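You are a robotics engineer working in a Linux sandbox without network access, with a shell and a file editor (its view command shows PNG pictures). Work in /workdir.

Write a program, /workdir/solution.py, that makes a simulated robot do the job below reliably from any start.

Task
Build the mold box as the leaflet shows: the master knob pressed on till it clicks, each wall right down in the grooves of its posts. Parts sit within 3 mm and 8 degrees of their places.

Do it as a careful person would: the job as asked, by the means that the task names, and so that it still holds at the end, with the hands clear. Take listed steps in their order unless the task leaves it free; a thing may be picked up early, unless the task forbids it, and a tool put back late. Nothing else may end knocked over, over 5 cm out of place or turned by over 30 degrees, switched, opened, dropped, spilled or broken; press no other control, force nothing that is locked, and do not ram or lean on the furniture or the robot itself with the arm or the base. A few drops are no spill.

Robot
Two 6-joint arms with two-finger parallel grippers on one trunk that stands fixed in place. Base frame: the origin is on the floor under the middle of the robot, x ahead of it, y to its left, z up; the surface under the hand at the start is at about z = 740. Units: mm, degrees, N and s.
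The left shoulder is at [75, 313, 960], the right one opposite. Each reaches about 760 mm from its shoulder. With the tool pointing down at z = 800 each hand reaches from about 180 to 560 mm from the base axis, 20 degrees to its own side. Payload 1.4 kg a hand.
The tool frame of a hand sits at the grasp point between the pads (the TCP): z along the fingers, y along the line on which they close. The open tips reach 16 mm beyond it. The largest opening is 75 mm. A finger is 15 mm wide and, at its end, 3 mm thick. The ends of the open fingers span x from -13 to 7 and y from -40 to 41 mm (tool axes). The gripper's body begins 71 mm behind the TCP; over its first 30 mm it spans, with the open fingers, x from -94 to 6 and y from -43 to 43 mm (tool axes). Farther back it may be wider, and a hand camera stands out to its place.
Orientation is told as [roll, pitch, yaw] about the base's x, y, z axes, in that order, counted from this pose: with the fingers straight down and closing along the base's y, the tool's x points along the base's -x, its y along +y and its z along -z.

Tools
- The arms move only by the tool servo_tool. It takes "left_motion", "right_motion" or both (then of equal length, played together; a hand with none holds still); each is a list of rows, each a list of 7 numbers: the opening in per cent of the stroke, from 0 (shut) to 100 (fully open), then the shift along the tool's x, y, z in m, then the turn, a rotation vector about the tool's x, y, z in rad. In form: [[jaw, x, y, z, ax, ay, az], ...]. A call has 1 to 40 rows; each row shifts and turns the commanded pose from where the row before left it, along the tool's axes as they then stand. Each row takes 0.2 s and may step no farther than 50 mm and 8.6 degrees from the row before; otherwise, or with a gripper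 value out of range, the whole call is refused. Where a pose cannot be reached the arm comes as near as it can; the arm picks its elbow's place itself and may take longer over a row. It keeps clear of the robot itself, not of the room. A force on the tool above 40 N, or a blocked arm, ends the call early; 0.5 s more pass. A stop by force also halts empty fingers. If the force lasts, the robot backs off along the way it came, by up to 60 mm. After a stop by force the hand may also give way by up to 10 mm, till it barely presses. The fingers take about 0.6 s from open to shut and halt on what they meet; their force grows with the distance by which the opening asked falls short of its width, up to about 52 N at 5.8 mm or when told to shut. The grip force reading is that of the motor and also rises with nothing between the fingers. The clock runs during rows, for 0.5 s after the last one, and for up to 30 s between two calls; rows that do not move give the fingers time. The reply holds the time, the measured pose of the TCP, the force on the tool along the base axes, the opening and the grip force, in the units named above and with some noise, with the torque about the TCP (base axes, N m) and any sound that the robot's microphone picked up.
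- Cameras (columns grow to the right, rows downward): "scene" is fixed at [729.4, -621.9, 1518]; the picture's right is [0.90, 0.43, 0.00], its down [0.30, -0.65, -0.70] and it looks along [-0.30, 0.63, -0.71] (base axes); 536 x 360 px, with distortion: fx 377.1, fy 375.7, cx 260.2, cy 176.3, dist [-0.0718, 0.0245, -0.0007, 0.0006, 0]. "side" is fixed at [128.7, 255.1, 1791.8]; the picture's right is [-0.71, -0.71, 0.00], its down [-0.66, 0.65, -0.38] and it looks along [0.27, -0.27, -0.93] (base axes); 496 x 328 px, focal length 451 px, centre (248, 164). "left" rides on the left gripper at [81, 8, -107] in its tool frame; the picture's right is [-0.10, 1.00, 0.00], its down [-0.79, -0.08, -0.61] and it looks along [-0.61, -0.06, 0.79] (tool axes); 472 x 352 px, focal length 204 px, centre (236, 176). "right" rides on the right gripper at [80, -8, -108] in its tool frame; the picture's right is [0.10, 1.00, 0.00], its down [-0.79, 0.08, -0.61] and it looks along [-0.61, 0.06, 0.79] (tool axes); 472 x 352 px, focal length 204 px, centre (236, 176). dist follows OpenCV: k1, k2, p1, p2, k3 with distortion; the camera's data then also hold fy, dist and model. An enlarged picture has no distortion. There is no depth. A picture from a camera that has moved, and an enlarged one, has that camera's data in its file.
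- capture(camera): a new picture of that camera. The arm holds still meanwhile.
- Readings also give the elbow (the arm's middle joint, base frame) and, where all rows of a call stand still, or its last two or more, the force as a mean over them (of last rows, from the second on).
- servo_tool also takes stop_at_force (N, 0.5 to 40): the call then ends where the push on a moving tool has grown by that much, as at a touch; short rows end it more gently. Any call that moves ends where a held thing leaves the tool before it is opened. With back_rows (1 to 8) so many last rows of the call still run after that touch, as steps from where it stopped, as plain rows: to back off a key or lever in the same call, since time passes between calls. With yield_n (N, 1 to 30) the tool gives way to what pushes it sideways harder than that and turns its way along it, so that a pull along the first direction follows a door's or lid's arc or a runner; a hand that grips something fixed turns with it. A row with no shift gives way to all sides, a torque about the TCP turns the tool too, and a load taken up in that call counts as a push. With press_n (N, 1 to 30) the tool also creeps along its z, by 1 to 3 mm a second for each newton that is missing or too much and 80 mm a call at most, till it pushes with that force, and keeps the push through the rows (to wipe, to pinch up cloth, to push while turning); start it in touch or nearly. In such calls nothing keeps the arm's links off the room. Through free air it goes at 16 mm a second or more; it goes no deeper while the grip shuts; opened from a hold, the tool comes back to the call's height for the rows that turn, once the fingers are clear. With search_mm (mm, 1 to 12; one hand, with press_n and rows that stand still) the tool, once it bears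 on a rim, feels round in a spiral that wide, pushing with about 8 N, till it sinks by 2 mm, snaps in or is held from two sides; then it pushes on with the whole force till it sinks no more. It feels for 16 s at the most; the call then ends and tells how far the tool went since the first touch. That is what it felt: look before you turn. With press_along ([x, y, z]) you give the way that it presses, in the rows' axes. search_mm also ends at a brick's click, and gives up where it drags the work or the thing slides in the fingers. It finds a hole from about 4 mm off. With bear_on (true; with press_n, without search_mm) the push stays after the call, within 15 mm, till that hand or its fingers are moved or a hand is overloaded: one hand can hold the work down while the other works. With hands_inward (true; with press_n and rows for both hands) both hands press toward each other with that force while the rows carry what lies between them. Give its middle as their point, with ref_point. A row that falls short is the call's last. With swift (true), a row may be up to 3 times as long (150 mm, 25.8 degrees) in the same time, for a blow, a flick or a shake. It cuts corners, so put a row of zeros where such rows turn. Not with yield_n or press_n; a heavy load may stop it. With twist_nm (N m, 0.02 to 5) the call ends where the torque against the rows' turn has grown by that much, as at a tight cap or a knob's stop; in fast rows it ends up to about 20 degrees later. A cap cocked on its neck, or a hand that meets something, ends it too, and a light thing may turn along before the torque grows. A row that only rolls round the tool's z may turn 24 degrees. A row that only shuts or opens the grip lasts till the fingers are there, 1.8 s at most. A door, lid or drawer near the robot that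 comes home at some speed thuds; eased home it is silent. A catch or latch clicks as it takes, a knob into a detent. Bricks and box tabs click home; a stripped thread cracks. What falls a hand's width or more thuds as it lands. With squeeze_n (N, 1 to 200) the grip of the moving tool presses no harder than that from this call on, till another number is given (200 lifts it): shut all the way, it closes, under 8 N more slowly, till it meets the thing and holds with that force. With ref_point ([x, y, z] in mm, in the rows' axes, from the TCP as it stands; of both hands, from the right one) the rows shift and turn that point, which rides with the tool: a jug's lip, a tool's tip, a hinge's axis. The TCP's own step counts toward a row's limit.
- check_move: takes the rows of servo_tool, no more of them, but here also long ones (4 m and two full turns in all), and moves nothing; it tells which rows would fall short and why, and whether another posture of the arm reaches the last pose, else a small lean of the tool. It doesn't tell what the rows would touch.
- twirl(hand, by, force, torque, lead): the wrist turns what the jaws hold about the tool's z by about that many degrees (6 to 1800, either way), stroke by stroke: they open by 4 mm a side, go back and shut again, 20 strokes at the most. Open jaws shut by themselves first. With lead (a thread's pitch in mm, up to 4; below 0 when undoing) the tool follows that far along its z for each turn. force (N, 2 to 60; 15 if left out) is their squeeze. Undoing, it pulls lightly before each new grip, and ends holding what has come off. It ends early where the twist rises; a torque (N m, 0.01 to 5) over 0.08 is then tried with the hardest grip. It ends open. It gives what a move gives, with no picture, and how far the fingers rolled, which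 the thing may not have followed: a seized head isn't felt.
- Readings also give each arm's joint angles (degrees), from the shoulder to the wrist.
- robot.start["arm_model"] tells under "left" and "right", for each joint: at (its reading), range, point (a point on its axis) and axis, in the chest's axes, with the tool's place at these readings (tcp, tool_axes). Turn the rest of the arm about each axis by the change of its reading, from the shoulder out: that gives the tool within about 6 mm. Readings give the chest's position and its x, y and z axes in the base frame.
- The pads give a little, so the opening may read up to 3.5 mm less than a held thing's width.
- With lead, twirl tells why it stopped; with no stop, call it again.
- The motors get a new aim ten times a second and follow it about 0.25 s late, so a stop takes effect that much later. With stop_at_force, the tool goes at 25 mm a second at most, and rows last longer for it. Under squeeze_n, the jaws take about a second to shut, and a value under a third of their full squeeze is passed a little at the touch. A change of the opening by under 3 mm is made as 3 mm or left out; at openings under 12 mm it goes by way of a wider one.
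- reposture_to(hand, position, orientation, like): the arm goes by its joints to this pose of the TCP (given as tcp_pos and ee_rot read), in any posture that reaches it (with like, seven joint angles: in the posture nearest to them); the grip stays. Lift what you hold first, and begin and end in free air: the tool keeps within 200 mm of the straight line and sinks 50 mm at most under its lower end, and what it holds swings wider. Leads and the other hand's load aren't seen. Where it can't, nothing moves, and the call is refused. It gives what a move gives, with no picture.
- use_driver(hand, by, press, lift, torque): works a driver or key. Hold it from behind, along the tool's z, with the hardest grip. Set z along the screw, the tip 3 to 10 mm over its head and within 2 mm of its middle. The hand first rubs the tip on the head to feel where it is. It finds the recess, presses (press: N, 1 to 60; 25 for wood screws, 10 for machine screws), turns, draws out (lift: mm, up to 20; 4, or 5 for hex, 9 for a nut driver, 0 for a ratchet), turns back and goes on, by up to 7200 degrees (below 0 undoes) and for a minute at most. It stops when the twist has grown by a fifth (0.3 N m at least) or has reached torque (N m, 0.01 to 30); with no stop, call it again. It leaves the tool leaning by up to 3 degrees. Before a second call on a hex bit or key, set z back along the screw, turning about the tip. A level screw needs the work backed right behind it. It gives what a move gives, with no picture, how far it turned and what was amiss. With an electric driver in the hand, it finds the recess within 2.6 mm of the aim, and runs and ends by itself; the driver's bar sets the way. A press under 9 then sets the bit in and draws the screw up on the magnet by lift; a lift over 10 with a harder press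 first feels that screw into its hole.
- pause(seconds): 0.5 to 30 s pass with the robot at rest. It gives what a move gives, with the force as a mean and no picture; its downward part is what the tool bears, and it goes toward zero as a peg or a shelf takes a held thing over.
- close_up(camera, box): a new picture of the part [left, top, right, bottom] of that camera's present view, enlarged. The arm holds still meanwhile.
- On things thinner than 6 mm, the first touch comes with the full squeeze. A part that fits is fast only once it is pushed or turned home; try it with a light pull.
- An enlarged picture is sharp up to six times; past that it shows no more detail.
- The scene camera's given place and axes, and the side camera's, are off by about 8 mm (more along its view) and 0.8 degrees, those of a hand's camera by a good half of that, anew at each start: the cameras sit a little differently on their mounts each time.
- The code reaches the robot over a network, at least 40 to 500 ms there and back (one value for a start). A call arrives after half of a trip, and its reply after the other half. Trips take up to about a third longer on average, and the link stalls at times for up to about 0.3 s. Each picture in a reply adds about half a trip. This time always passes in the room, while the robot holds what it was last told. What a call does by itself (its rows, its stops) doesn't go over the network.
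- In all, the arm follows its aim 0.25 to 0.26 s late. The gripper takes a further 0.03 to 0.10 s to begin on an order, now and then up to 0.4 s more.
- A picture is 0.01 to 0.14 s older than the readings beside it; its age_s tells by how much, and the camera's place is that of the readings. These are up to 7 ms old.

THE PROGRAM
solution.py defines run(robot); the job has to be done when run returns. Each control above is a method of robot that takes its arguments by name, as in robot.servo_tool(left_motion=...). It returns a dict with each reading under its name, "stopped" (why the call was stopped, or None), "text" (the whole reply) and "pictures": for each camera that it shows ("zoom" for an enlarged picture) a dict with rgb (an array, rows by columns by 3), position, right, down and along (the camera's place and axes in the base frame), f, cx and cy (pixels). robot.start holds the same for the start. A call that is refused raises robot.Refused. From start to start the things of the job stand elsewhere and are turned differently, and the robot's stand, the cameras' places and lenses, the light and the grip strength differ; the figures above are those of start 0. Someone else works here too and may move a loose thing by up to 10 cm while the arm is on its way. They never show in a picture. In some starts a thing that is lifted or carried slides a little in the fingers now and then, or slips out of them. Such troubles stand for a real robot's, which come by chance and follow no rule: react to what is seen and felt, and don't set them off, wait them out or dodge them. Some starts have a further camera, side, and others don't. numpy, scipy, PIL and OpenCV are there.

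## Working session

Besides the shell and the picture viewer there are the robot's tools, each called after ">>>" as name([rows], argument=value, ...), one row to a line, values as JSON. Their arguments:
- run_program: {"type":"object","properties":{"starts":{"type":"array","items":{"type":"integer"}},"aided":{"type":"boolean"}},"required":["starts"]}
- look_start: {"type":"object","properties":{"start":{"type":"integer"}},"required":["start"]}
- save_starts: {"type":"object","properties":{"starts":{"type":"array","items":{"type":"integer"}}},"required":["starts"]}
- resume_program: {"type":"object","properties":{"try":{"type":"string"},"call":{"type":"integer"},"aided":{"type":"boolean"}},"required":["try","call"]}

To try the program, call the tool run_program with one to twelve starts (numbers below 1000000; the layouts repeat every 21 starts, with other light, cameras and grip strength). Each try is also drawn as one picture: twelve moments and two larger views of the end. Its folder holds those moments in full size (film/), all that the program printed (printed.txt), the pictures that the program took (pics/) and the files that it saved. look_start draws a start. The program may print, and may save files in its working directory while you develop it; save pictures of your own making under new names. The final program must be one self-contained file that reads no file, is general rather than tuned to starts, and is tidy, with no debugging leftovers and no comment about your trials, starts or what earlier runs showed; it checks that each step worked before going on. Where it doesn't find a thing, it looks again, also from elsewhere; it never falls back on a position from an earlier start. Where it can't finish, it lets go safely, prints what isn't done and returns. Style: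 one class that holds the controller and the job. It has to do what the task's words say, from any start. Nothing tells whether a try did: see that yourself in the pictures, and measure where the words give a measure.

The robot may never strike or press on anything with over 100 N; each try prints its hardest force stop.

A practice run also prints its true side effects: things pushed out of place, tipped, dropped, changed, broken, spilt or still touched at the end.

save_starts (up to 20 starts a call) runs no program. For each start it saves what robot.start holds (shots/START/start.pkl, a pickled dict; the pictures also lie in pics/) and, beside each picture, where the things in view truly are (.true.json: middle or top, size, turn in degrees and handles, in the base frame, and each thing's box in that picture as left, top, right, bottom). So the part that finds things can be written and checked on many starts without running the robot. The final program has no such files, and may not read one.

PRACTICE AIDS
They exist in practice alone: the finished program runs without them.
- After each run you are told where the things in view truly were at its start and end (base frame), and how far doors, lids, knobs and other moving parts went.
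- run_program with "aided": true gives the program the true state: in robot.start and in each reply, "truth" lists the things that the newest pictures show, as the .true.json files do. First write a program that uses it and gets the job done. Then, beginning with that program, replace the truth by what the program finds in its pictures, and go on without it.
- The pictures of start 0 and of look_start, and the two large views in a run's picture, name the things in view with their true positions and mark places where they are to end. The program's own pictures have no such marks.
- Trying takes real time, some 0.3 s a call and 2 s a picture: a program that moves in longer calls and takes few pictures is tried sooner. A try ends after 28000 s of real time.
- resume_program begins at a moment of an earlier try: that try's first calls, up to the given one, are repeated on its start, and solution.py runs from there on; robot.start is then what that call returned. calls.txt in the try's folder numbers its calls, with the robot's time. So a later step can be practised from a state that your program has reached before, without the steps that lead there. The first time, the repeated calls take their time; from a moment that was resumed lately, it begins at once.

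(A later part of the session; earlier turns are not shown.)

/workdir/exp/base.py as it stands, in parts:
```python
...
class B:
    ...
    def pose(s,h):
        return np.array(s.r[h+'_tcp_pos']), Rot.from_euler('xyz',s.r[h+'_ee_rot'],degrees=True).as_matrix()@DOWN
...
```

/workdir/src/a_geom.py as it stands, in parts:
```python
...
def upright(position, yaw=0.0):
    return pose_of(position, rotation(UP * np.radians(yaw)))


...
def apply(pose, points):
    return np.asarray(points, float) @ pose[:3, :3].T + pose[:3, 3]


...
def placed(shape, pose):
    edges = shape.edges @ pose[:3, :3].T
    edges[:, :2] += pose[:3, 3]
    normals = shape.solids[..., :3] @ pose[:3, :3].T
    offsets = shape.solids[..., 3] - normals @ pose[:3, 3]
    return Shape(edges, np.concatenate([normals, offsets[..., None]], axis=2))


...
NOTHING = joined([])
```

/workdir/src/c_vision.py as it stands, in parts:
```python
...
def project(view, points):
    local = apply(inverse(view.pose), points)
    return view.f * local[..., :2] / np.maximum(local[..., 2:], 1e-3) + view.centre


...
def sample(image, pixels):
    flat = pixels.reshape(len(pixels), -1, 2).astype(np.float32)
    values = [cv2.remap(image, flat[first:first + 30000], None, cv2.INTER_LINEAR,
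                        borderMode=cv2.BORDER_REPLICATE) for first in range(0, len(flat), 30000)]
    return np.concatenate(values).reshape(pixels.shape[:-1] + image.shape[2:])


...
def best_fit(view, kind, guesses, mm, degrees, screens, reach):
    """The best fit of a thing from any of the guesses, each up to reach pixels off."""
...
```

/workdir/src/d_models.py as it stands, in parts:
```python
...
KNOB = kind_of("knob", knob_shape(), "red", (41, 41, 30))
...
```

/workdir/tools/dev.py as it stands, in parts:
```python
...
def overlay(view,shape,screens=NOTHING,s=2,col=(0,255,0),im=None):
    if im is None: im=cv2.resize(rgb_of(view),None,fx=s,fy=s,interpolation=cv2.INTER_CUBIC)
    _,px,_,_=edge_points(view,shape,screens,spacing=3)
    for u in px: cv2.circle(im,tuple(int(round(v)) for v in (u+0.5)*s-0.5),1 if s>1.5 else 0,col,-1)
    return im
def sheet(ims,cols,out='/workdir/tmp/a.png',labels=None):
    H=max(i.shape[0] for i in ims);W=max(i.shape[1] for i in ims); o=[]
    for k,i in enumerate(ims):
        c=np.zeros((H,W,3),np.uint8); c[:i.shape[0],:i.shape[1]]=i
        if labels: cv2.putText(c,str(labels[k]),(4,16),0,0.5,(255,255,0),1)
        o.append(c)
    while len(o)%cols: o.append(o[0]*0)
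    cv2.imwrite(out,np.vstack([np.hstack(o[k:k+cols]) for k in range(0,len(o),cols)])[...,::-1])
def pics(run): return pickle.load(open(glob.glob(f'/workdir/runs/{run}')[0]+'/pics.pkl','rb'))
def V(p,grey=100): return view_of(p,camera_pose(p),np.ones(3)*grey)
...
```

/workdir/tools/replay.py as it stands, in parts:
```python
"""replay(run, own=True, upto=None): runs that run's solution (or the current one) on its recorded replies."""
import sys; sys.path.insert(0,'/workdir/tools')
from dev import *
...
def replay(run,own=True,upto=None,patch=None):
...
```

>>> run_program(starts=[11,19])

```text
start 11: the program ran to its end; ended at 54 s after 48 calls; force stops 0; side effects: none; picture: runs/012_start11/film.png
truly, at the start (base frame, mm): corner post middle [442.0, -180.0, 765.0], turned -39.0 degrees; corner post middle [534.0, -251.0, 765.0], turned -80.0 degrees; corner post middle [699.0, -298.0, 765.0], turned 40.0 degrees; corner post middle [541.0, -495.0, 765.0], turned 79.0 degrees; long mold wall middle [411.0, 213.0, 769.0], turned -120.0 degrees; short mold wall middle [449.0, 191.0, 769.0], turned -120.0 degrees; long mold wall middle [487.0, 169.0, 769.0], turned -120.0 degrees; short mold wall middle [525.0, 146.0, 769.0], turned -120.0 degrees; master knob middle [645.0, -184.0, 755.0], turned -27.0 degrees; wall holder middle [468.0, 180.0, 748.0], turned -120.0 degrees
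truly, at the end (base frame, mm): corner post middle [442.0, -180.0, 765.0], turned -39.0 degrees; corner post middle [534.0, -251.0, 765.0], turned -80.0 degrees; corner post middle [699.0, -298.0, 765.0], turned 40.0 degrees; corner post middle [541.0, -495.0, 765.0], turned 79.0 degrees; long mold wall middle [411.0, 213.0, 769.0], turned -120.0 degrees; short mold wall middle [449.0, 191.0, 769.0], turned -120.0 degrees; long mold wall middle [487.0, 169.0, 769.0], turned -120.0 degrees; short mold wall middle [525.0, 146.0, 769.0], turned -120.0 degrees; master knob middle [645.0, -184.0, 755.0], turned -27.0 degrees; wall holder middle [468.0, 180.0, 748.0], turned -120.0 degrees

start 19: the program ran to its end; ended at 103 s after 79 calls; force stops 0; side effects: none; picture: runs/012_start19/film.png
truly, at the start (base frame, mm): corner post middle [395.0, 54.0, 765.0], turned -170.0 degrees; corner post middle [485.0, -167.0, 765.0], turned 148.0 degrees; corner post middle [703.0, -136.0, 765.0], turned -77.0 degrees; corner post middle [758.0, -108.0, 765.0], turned -160.0 degrees; long mold wall middle [381.0, 371.0, 769.0], turned -124.0 degrees; short mold wall middle [417.0, 347.0, 769.0], turned -124.0 degrees; long mold wall middle [454.0, 322.0, 769.0], turned -124.0 degrees; short mold wall middle [491.0, 298.0, 769.0], turned -124.0 degrees; master knob middle [531.0, -38.0, 755.0], turned -93.0 degrees; wall holder middle [436.0, 334.0, 748.0], turned -124.0 degrees
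truly, at the end (base frame, mm): corner post middle [395.0, 54.0, 765.0], turned -170.0 degrees; corner post middle [485.0, -167.0, 765.0], turned 148.0 degrees; corner post middle [703.0, -136.0, 765.0], turned -77.0 degrees; corner post middle [758.0, -108.0, 765.0], turned -160.0 degrees; long mold wall middle [381.0, 371.0, 769.0], turned -124.0 degrees; short mold wall middle [417.0, 347.0, 769.0], turned -124.0 degrees; long mold wall middle [454.0, 322.0, 769.0], turned -124.0 degrees; short mold wall middle [491.0, 298.0, 769.0], turned -124.0 degrees; master knob middle [531.0, -38.0, 755.0], turned -93.0 degrees; wall holder middle [436.0, 334.0, 748.0], turned -124.0 degrees
```

```bash
cd /workdir && for d in runs/012*; do grep -v "send" $d/log.txt | grep -v "plate\|in holder"; done
```

```text
2 [3] fit fingers 0.85 150
2 [15] fit leaflet 0.83 139
2 [17] fit holder 0.67 0.55 230
2 [18] fit knob 0.99 0.53 179
2 [19] fit post 1.00 0.88 190
0 [19] found post [ 705.16 -312.98  734.77] 39.17 0.8 0.88
2 [22] fit holder 1.00 0.86 238
0 [22] found holder [474.73 170.76 739.66] 59.11 0.91 0.86
0 [23] holder ways [(8, [0.64, 0.46, 0.41, 0.65]), (54, [0.95, 0.81, 0.5, 0.71])]
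2 [24] fit knob 0.99 0.53 169
2 [25] fit post 1.00 0.94 155
0 [25] found post [ 446.01 -188.2   736.42] -39.19 0.86 0.94
2 [26] fit post 1.00 0.97 133
0 [26] found post [ 537.65 -259.84  736.95] -80.5 0.8 0.97
2 [30] fit fingers 0.81 160
2 [43] fit knob 0.88 0.55 161
2 [44] fit post 0.78 0.36 122
2 [47] fit knob 0.78 0.57 145
0 [47] found knob [ 641.17 -181.48  742.35] 30.99 0.59 0.57
2 [48] fit post 1.00 0.93 193
0 [48] found post [ 541.97 -505.63  734.24] -11.04 0.83 0.93
0 [48] map leaflet [ 316.8  -134.83  -10.5 ] 1.5
0 [48] map post [ 185.53 -262.15  -10.5 ] 39.17
0 [48] map holder [-44.9 221.6 -10.5] -120.89
0 [48] map long wall [-101.54  255.48   -6.5 ] -120.89
0 [48] map short wall [-63.78 232.89  -6.5 ] -120.89
0 [48] map long wall [-26.02 210.31  -6.5 ] -120.89
0 [48] map short wall [ 11.74 187.72  -6.5 ] -120.89
0 [48] map post [ -73.63 -137.36  -10.5 ] -39.19
0 [48] map post [  18.01 -209.    -10.5 ] -80.5
0 [48] map knob [ 121.53 -130.64  -10.5 ] 30.99
0 [48] map post [  22.33 -454.79  -10.5 ] -11.04
0 [48] [519.63 -50.84 750.5 ] -0.06
0 [48] cpu 10.76
2 [4] fit fingers 0.87 157
2 [16] fit leaflet 0.73 117
2 [18] fit knob 0.93 0.39 164
2 [19] fit post 1.00 0.96 124
0 [19] found post [ 690.6  -144.58  739.06] -77.09 0.73 0.96
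2 [20] fit post 1.00 0.86 184
0 [20] found post [ 747.01 -117.78  738.65] -161.02 0.86 0.86
2 [21] fit post 0.51 0.21 134
2 [22] fit post 0.80 0.34 175
2 [25] fit holder 0.91 0.64 246
0 [25] found holder [453.01 323.2  731.66] 56.24 0.84 0.64
0 [26] holder ways [(-76, [0.14, 0.09, 0.03, 0.0]), (-62, [1.0, 0.12, 0.05, 0.24])]
2 [27] fit knob 0.91 0.52 168
2 [28] fit post 1.00 0.93 187
0 [28] found post [ 471.89 -170.54  737.95] 148.23 0.87 0.93
2 [29] fit post 1.00 0.99 206
0 [29] found post [381.07  52.59 737.05] -169.92 0.82 0.99
2 [33] fit fingers 0.88 138
2 [48] fit knob 0.94 0.52 217
2 [51] fit knob 0.87 0.49 170
2 [54] fit knob 0.91 0.51 170
2 [57] fit knob 0.89 0.48 225
2 [60] fit knob 0.93 0.57 186
0 [60] found knob [508.79 -30.18 743.  ] -0.55 0.61 0.57
0 [79] map leaflet [304.28  51.29 -10.5 ] -13.32
0 [79] map post [ 186.72 -244.39  -10.5 ] -77.09
0 [79] map post [ 243.13 -217.59  -10.5 ] -161.02
0 [79] map holder [-50.87 223.4  -10.5 ] -123.76
0 [79] map long wall [-105.74  260.07   -6.5 ] -123.76
0 [79] map post [ -31.99 -270.35  -10.5 ] 148.23
0 [79] map post [-122.8   -47.22  -10.5 ] -169.92
0 [79] map knob [   4.91 -129.99  -10.5 ] -0.55
0 [79] [503.88  99.81 750.5 ] 0.1
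0 [79] cpu 13.29
```

```bash
cd /workdir && python3 - <<'EOF'
import sys; sys.path.insert(0,'/workdir/tools')
from replay import *
g=replay('012_start19',upto=61)
sh=[x for x in g['_SHOWN'] if x[1].startswith(('knob','holder'))]
sh+= [x for x in g['_SHOWN'] if x[1].startswith('in holder 180')][:2]
P=pics('008_start6')
ims=[overlay(v,placed(s,f.pose),scr,s=1) for i,n,v,s,f,scr in sh[:4]+sh[-2:]]+[P['k1']['rgb'],P['k2']['rgb']]
sheet(ims,4)
EOF
```

```text
replay ended at call 61 of 79
```

View /workdir/tmp/a.png

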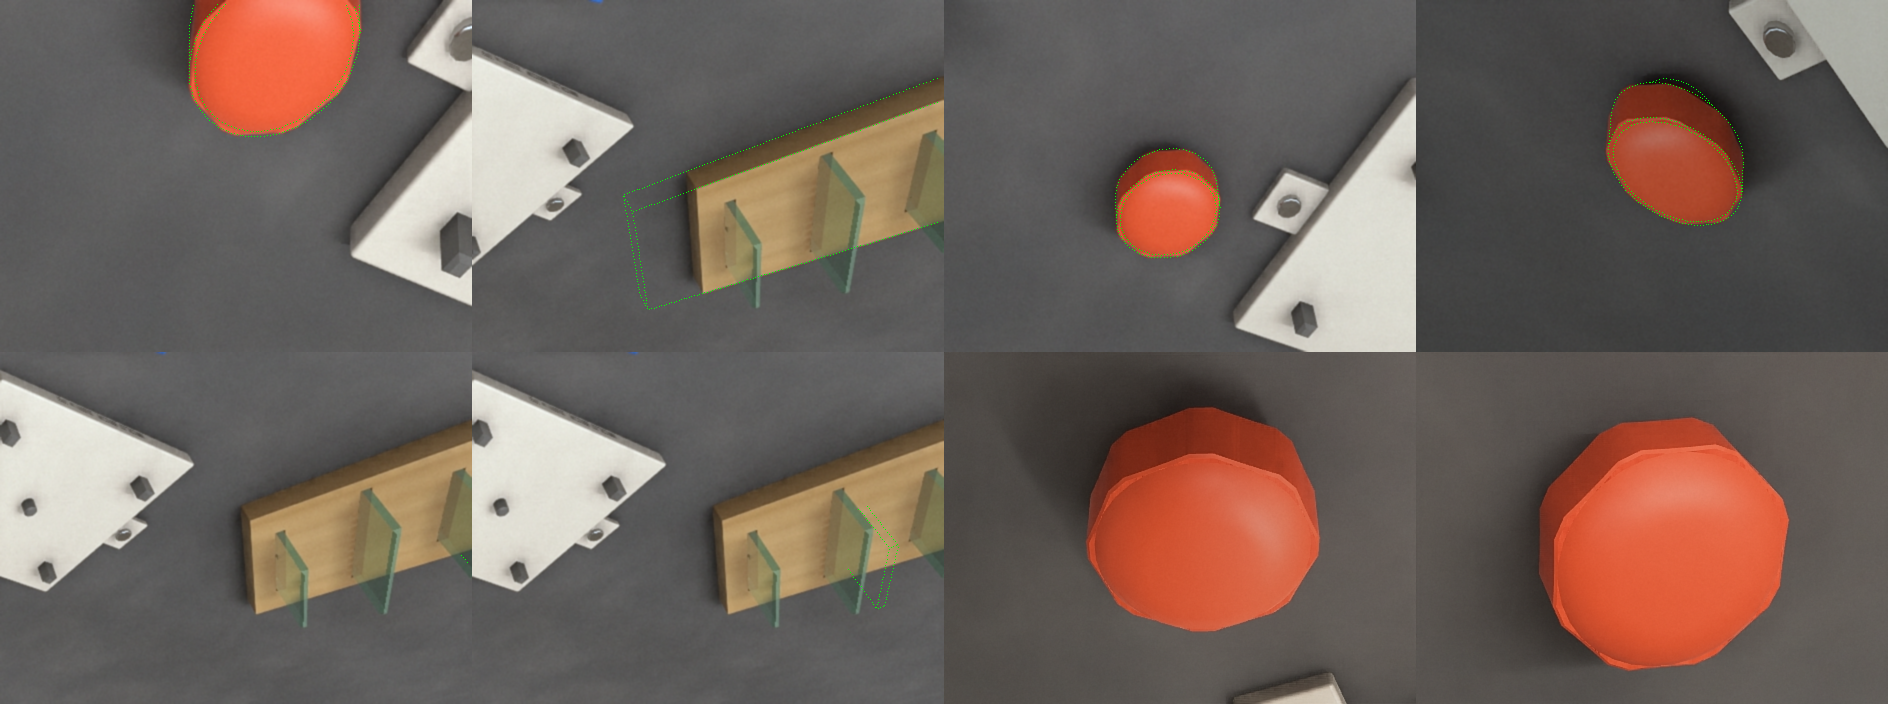

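```bash
cd /workdir && python3 - <<'EOF'
import sys; sys.path.insert(0,'/workdir/tools')
from dev import *
P=pics('008_start6'); ims=[]
for n in('k1','k2'):
    v=V(P[n]); f=best_fit(v,KNOB,[upright((513,-60,740))],30,3,NOTHING,120); print(f.support,f.pose[:3,3])
    th=np.radians(np.arange(0,360,0.4)); r=np.arange(16,24,0.04)
    pts=np.stack([np.outer(r,np.cos(th)),np.outer(r,np.sin(th)),np.full((len(r),len(th)),26.)],-1)
    im=sample(P[n]['rgb'],project(v,apply(f.pose,pts))).copy()
    im=cv2.resize(im,None,fx=2,fy=1.5)
    for k in range(0,360,30): cv2.line(im,(k*5,0),(k*5,20),(255,255,255)); 
    for k in range(17,24): cv2.line(im,(0,int((k-16)/0.04*1.5)),(30,int((k-16)/0.04*1.5)),(255,255,255))
    ims.append(im)
sheet(ims,1)
EOF
```

```text
0.40117994100294985 [509.76 -52.4  737.33]
0.3305785123966942 [520.62 -55.48 738.24]
```

View /workdir/tmp/a.png

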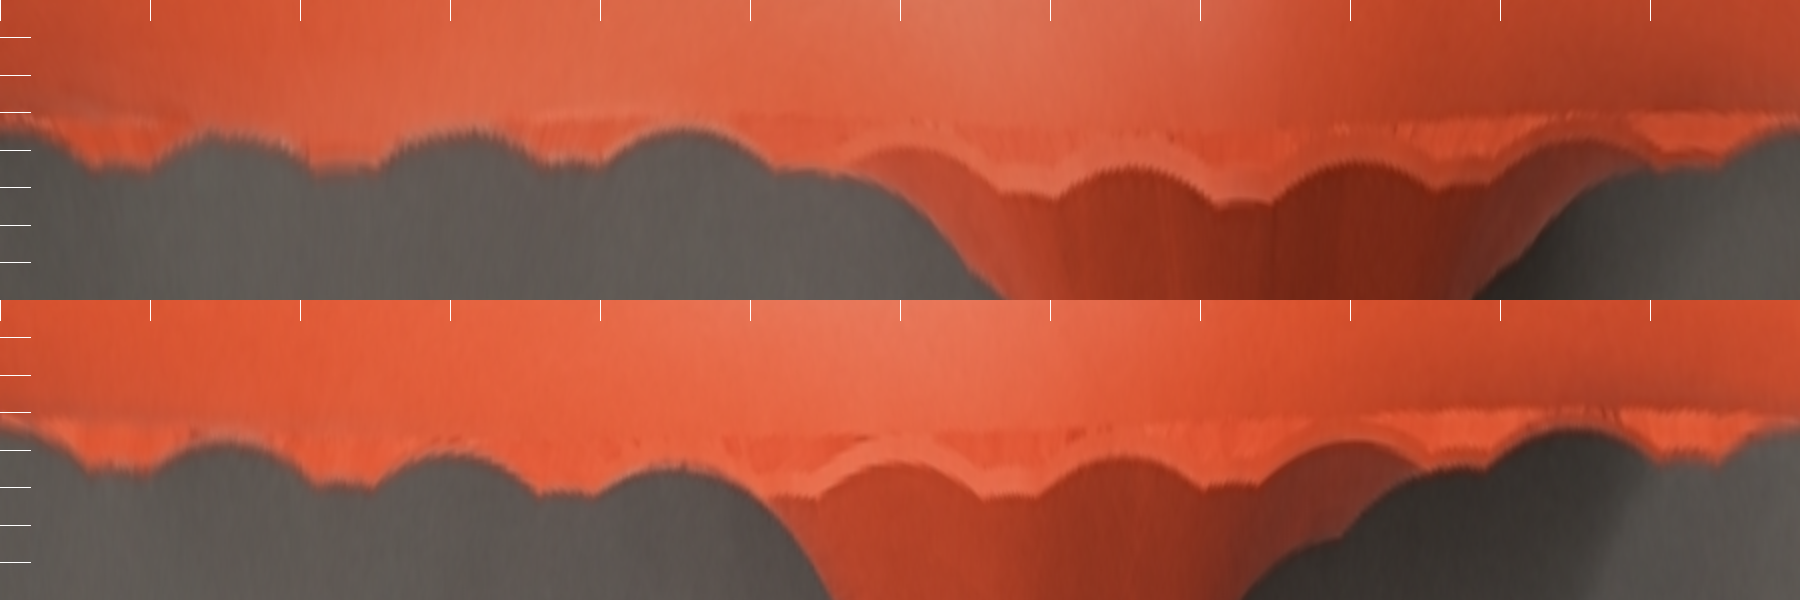

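```bash
cd /workdir && ls -la . src tools && wc -l src/* && cat src/a_geom.py src/b_arm.py
```

```text
.:
total 92
drwxr-xr-x 10 agent agent  4096 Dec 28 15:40 .
drwxr-xr-x 22 root  root   4096 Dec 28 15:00 ..
drwxr-xr-x  2 agent agent  4096 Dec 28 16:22 exp
drwxr-xr-x  2 agent agent  4096 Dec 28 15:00 pics
drwxr-xr-x 29 agent agent  4096 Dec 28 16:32 runs
drwxr-xr-x 42 agent agent  4096 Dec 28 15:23 shots
-rw-r--r--  1 agent agent 51122 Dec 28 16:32 solution.py
drwxr-xr-x  2 agent agent  4096 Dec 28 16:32 src
drwxr-xr-x  3 agent agent  4096 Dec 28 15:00 start0
drwxr-xr-x  2 agent agent  4096 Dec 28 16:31 tmp
drwxr-xr-x  2 agent agent  4096 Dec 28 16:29 tools

src:
total 76
drwxr-xr-x  2 agent agent  4096 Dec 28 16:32 .
drwxr-xr-x 10 agent agent  4096 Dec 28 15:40 ..
-rw-r--r--  1 agent agent  5586 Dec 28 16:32 a_geom.py
-rw-r--r--  1 agent agent  3017 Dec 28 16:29 b_arm.py
-rw-r--r--  1 agent agent 11213 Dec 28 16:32 c_vision.py
-rw-r--r--  1 agent agent  6031 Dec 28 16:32 d_models.py
-rw-r--r--  1 agent agent  9863 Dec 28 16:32 e_control.py
-rw-r--r--  1 agent agent  8343 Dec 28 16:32 f_see.py
-rw-r--r--  1 agent agent  5241 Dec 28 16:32 g_map.py
-rw-r--r--  1 agent agent   342 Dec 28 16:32 z_run.py

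tools:
total 44
drwxr-xr-x  2 agent agent 4096 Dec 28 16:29 .
drwxr-xr-x 10 agent agent 4096 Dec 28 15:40 ..
-rw-r--r--  1 agent agent  467 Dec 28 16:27 build.py
-rw-r--r--  1 agent agent 1039 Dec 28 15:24 common.py
-rw-r--r--  1 agent agent 1394 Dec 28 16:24 dev.py
-rw-r--r--  1 agent agent 1486 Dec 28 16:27 devtail.py
-rw-r--r--  1 agent agent  445 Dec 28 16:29 ed.py
-rw-r--r--  1 agent agent 1442 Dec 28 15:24 kin0.py
-rw-r--r--  1 agent agent  659 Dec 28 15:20 mont.py
-rw-r--r--  1 agent agent 1811 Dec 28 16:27 replay.py
-rw-r--r--  1 agent agent  671 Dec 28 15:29 showp.py
  177 src/a_geom.py
   59 src/b_arm.py
  230 src/c_vision.py
  129 src/d_models.py
  203 src/e_control.py
  150 src/f_see.py
   97 src/g_map.py
   11 src/z_run.py
 1056 total
from collections import namedtuple
from dataclasses import dataclass
from itertools import product
from types import SimpleNamespace

import cv2
import numpy as np
from scipy.spatial import ConvexHull
from scipy.spatial.transform import Rotation

# ---------------------------------------------------------------------------
# Rigid motions. A pose is a 4 x 4 matrix; lengths are in mm.
# ---------------------------------------------------------------------------

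UP = np.array([0.0, 0.0, 1.0])
TOOL_DOWN = np.diag([-1.0, 1.0, -1.0])


def rotation(vector):
    return cv2.Rodrigues(np.asarray(vector, float))[0]


def rotation_vector(matrix):
    return Rotation.from_matrix(matrix).as_rotvec()


def pose_of(position=(0, 0, 0), matrix=None):
    pose = np.eye(4)
    pose[:3, 3] = position
    if matrix is not None:
        pose[:3, :3] = matrix
    return pose


def upright(position, yaw=0.0):
    return pose_of(position, rotation(UP * np.radians(yaw)))


def inverse(pose):
    return pose_of(-pose[:3, :3].T @ pose[:3, 3], pose[:3, :3].T)


def apply(pose, points):
    return np.asarray(points, float) @ pose[:3, :3].T + pose[:3, 3]


def shifted(pose, shift):
    return pose_of(pose[:3, 3] + shift, pose[:3, :3])


def nudged(pose, step):
    """The pose shifted by step[:3] and turned about its own origin by step[3:]."""
    return pose_of(pose[:3, 3] + step[:3], rotation(step[3:]) @ pose[:3, :3])


def difference(pose, origin):
    """The step that nudges origin into pose."""
    turn = rotation_vector(pose[:3, :3] @ origin[:3, :3].T)
    return np.r_[pose[:3, 3] - origin[:3, 3], turn]


def gap(pose, other):
    """How far two poses are apart, in mm and in degrees."""
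    step = difference(pose, other)
    return np.linalg.norm(step[:3]), np.degrees(np.linalg.norm(step[3:]))


def yaw_of(pose):
    return np.degrees(np.arctan2(pose[1, 0], pose[0, 0]))


def lean_of(pose):
    return np.degrees(np.arccos(np.clip(pose[2, 2], -1, 1)))


def wrapped(angle, period=360.0):
    return (angle + period / 2) % period - period / 2


def tool_axes(yaw, tilt):
    """Fingers down, turned by yaw, and with their tips swung forward by tilt."""
    return rotation(UP * np.radians(yaw)) @ rotation([0, -np.radians(tilt), 0]) @ TOOL_DOWN


# ---------------------------------------------------------------------------
# Shapes. An edge is its two ends and the normals of its two faces; a solid is
# a convex body given by its planes.
# ---------------------------------------------------------------------------

Shape = namedtuple("Shape", "edges solids")
PLANES = 14


def solid(points):
    planes = np.unique(np.round(ConvexHull(points).equations, 4), axis=0)
    return np.vstack([planes, np.tile([0, 0, 0, -1e3], (PLANES - len(planes), 1))])[None]


def rectangle(x0, x1, y0, y1):
    return np.array([[x0, y0], [x1, y0], [x1, y1], [x0, y1]], float)


def square(half):
    return rectangle(-half, half, -half, half)


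def circle(radius, count):
    angles = (np.arange(count) + 0.5) * 2 * np.pi / count
    return radius * np.c_[np.cos(angles), np.sin(angles)]


def ring(outline, z):
    return np.c_[outline, np.full(len(outline), float(z))]


def loft_edges(rings):
    """The edges of a body skinned over rings that run anticlockwise, bottom first."""
    rings = np.array(rings)
    ahead = np.roll(rings, -1, axis=1)
    sides = np.cross(ahead[:-1] - rings[:-1], rings[1:] - rings[:-1])
    sides /= np.linalg.norm(sides, axis=2, keepdims=True)
    cap = np.broadcast_to(UP, sides[:1].shape)
    faces = np.concatenate([-cap, sides, cap])
    level = np.stack([rings, ahead, faces[:-1], faces[1:]], axis=2)
    rising = np.stack([rings[:-1], rings[1:], sides, np.roll(sides, 1, axis=1)], axis=2)
    return np.concatenate([level.reshape(-1, 4, 3), rising.reshape(-1, 4, 3)])


def loft(*rings):
    return Shape(loft_edges(rings), solid(np.vstack(rings)))


def box(x0, x1, y0, y1, z0, z1):
    outline = rectangle(x0, x1, y0, y1)
    return loft(ring(outline, z0), ring(outline, z1))


def lathe(*profile):
    """A round body from (radius, z) pairs, bottom first."""
    edges = loft_edges([ring(circle(radius, 32), z) for radius, z in profile])
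    core = [ring(circle(radius - 0.1, 12), z) for radius, z in (profile[0], profile[-1])]
    return Shape(edges, solid(np.vstack(core)))


def joined(shapes):
    shapes = list(shapes)
    return Shape(np.concatenate([np.zeros((0, 4, 3))] + [s.edges for s in shapes]),
                 np.concatenate([np.zeros((0, PLANES, 4))] + [s.solids for s in shapes]))


def placed(shape, pose):
    edges = shape.edges @ pose[:3, :3].T
    edges[:, :2] += pose[:3, 3]
    normals = shape.solids[..., :3] @ pose[:3, :3].T
    offsets = shape.solids[..., 3] - normals @ pose[:3, 3]
    return Shape(edges, np.concatenate([normals, offsets[..., None]], axis=2))


def hidden(points, eye, solids):
    """Which of the points lie in or behind one of the solids, seen from eye."""
    covered = np.zeros(len(points), bool)
    for planes in solids:
        start = planes[:, :3] @ eye + planes[:, 3] + 0.05
        rate = (points - eye) @ planes[:, :3].T + 1e-12
        crossing = -start / rate
        enters = np.where(rate < 0, crossing, 0).max(axis=1)
        leaves = np.where(rate > 0, crossing, 1).min(axis=1)
        covered |= np.maximum(enters, 0) < np.minimum(leaves, 1)
    return covered


def clearances(points, solids):
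    """For each point, a lower bound on its distance from each solid."""
    return (np.einsum("nj,skj->nsk", points, solids[..., :3]) + solids[..., 3]).max(axis=2)


NOTHING = joined([])

# ---------------------------------------------------------------------------
# An arm. Its six angles turn about z, y, y, y, x and z of its root, and are
# zero with the upper arm upright and the fingers straight down.
# ---------------------------------------------------------------------------

JOINT_AXES = np.eye(3)[[2, 1, 1, 1, 0, 2]]
JOINT_POINTS = np.array([[0, 0, 0], [20, 0, 0], [20, 0, 264], [265, 0, 324],
                         [265, 0, 250], [265, 0, 250]], float)
TOOL_AT_ZERO = pose_of((221, 0, 83.7), TOOL_DOWN)
WRIST_IN_TOOL = apply(inverse(TOOL_AT_ZERO), JOINT_POINTS[5])
JOINT_LIMITS = np.radians([[-140, -87, -68, -177, -87, -117], [140, 117, 84, -3, 87, 117]])
LINK_WEIGHTS = np.array([12.0, 10.0, 13.0])


def forward(root, angles):
    """The tool's pose, and a point on each joint's axis with its direction."""
    pose, points, axes = root, [], []
    for point, axis, angle in zip(JOINT_POINTS, JOINT_AXES, angles):
        points.append(apply(pose, point))
        axes.append(pose[:3, :3] @ axis)
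        turn = rotation(axis * angle)
        pose = pose @ pose_of(point - turn @ point, turn)
    return pose @ TOOL_AT_ZERO, np.array(points), np.array(axes)


def backward(root, poses):
    """The angles for each of the tool poses; out of reach, the arm is stretched."""
    local = inverse(root) @ poses
    wrist = local[..., :3, :3] @ WRIST_IN_TOOL + local[..., :3, 3]
    swing = np.arctan2(wrist[..., 1], wrist[..., 0])
    cos, sin = np.cos(swing)[..., None], np.sin(swing)[..., None]
    x, y, z = np.moveaxis(local[..., :3, :3] @ TOOL_DOWN, -2, 0)
    x, y = cos * x + sin * y, cos * y - sin * x
    pitch = np.arctan2(x[..., 2], z[..., 2])
    roll = np.arcsin(np.clip(-y[..., 2], -1, 1))
    spin = np.arctan2(y[..., 0], y[..., 1])
    upper, fore, drop = np.diff(JOINT_POINTS[1:5], axis=0)
    out = np.hypot(wrist[..., 0], wrist[..., 1]) - JOINT_POINTS[1, 0] - drop[2] * np.sin(pitch)
    high = wrist[..., 2] - drop[2] * np.cos(pitch)
    a, b = np.linalg.norm(upper), np.linalg.norm(fore)
    bend = np.arccos(np.clip((out ** 2 + high ** 2 - a * a - b * b) / (2 * a * b), -1, 1))
    shoulder = np.arctan2(out, high) - np.arctan2(b * np.sin(bend), a + b * np.cos(bend))
    elbow = bend - np.arctan2(fore[0], fore[2])
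    return np.stack([swing, shoulder, elbow, pitch - shoulder - elbow, roll, spin], axis=-1)


def leeway(angles):
    """How far, in degrees, the joints are from the nearest of their limits."""
    return np.degrees(np.minimum(angles - JOINT_LIMITS[0], JOINT_LIMITS[1] - angles).min(axis=-1))


def gravity_torques(root, angles):
    """Roughly what the links' weight puts on each joint, in N m."""
    tool, points, axes = forward(root, angles)
    middles = (points[1:4] + np.array([points[2], points[3], tool[:3, 3]])) / 2
    torques = np.cross(middles[None] - points[:, None], -UP) * LINK_WEIGHTS[:, None] / 1000
    carried = np.arange(3) >= np.minimum(np.arange(6) - 1, 2)[:, None]
    return np.einsum("jl,jlk,jk->j", carried, torques, axes)
```

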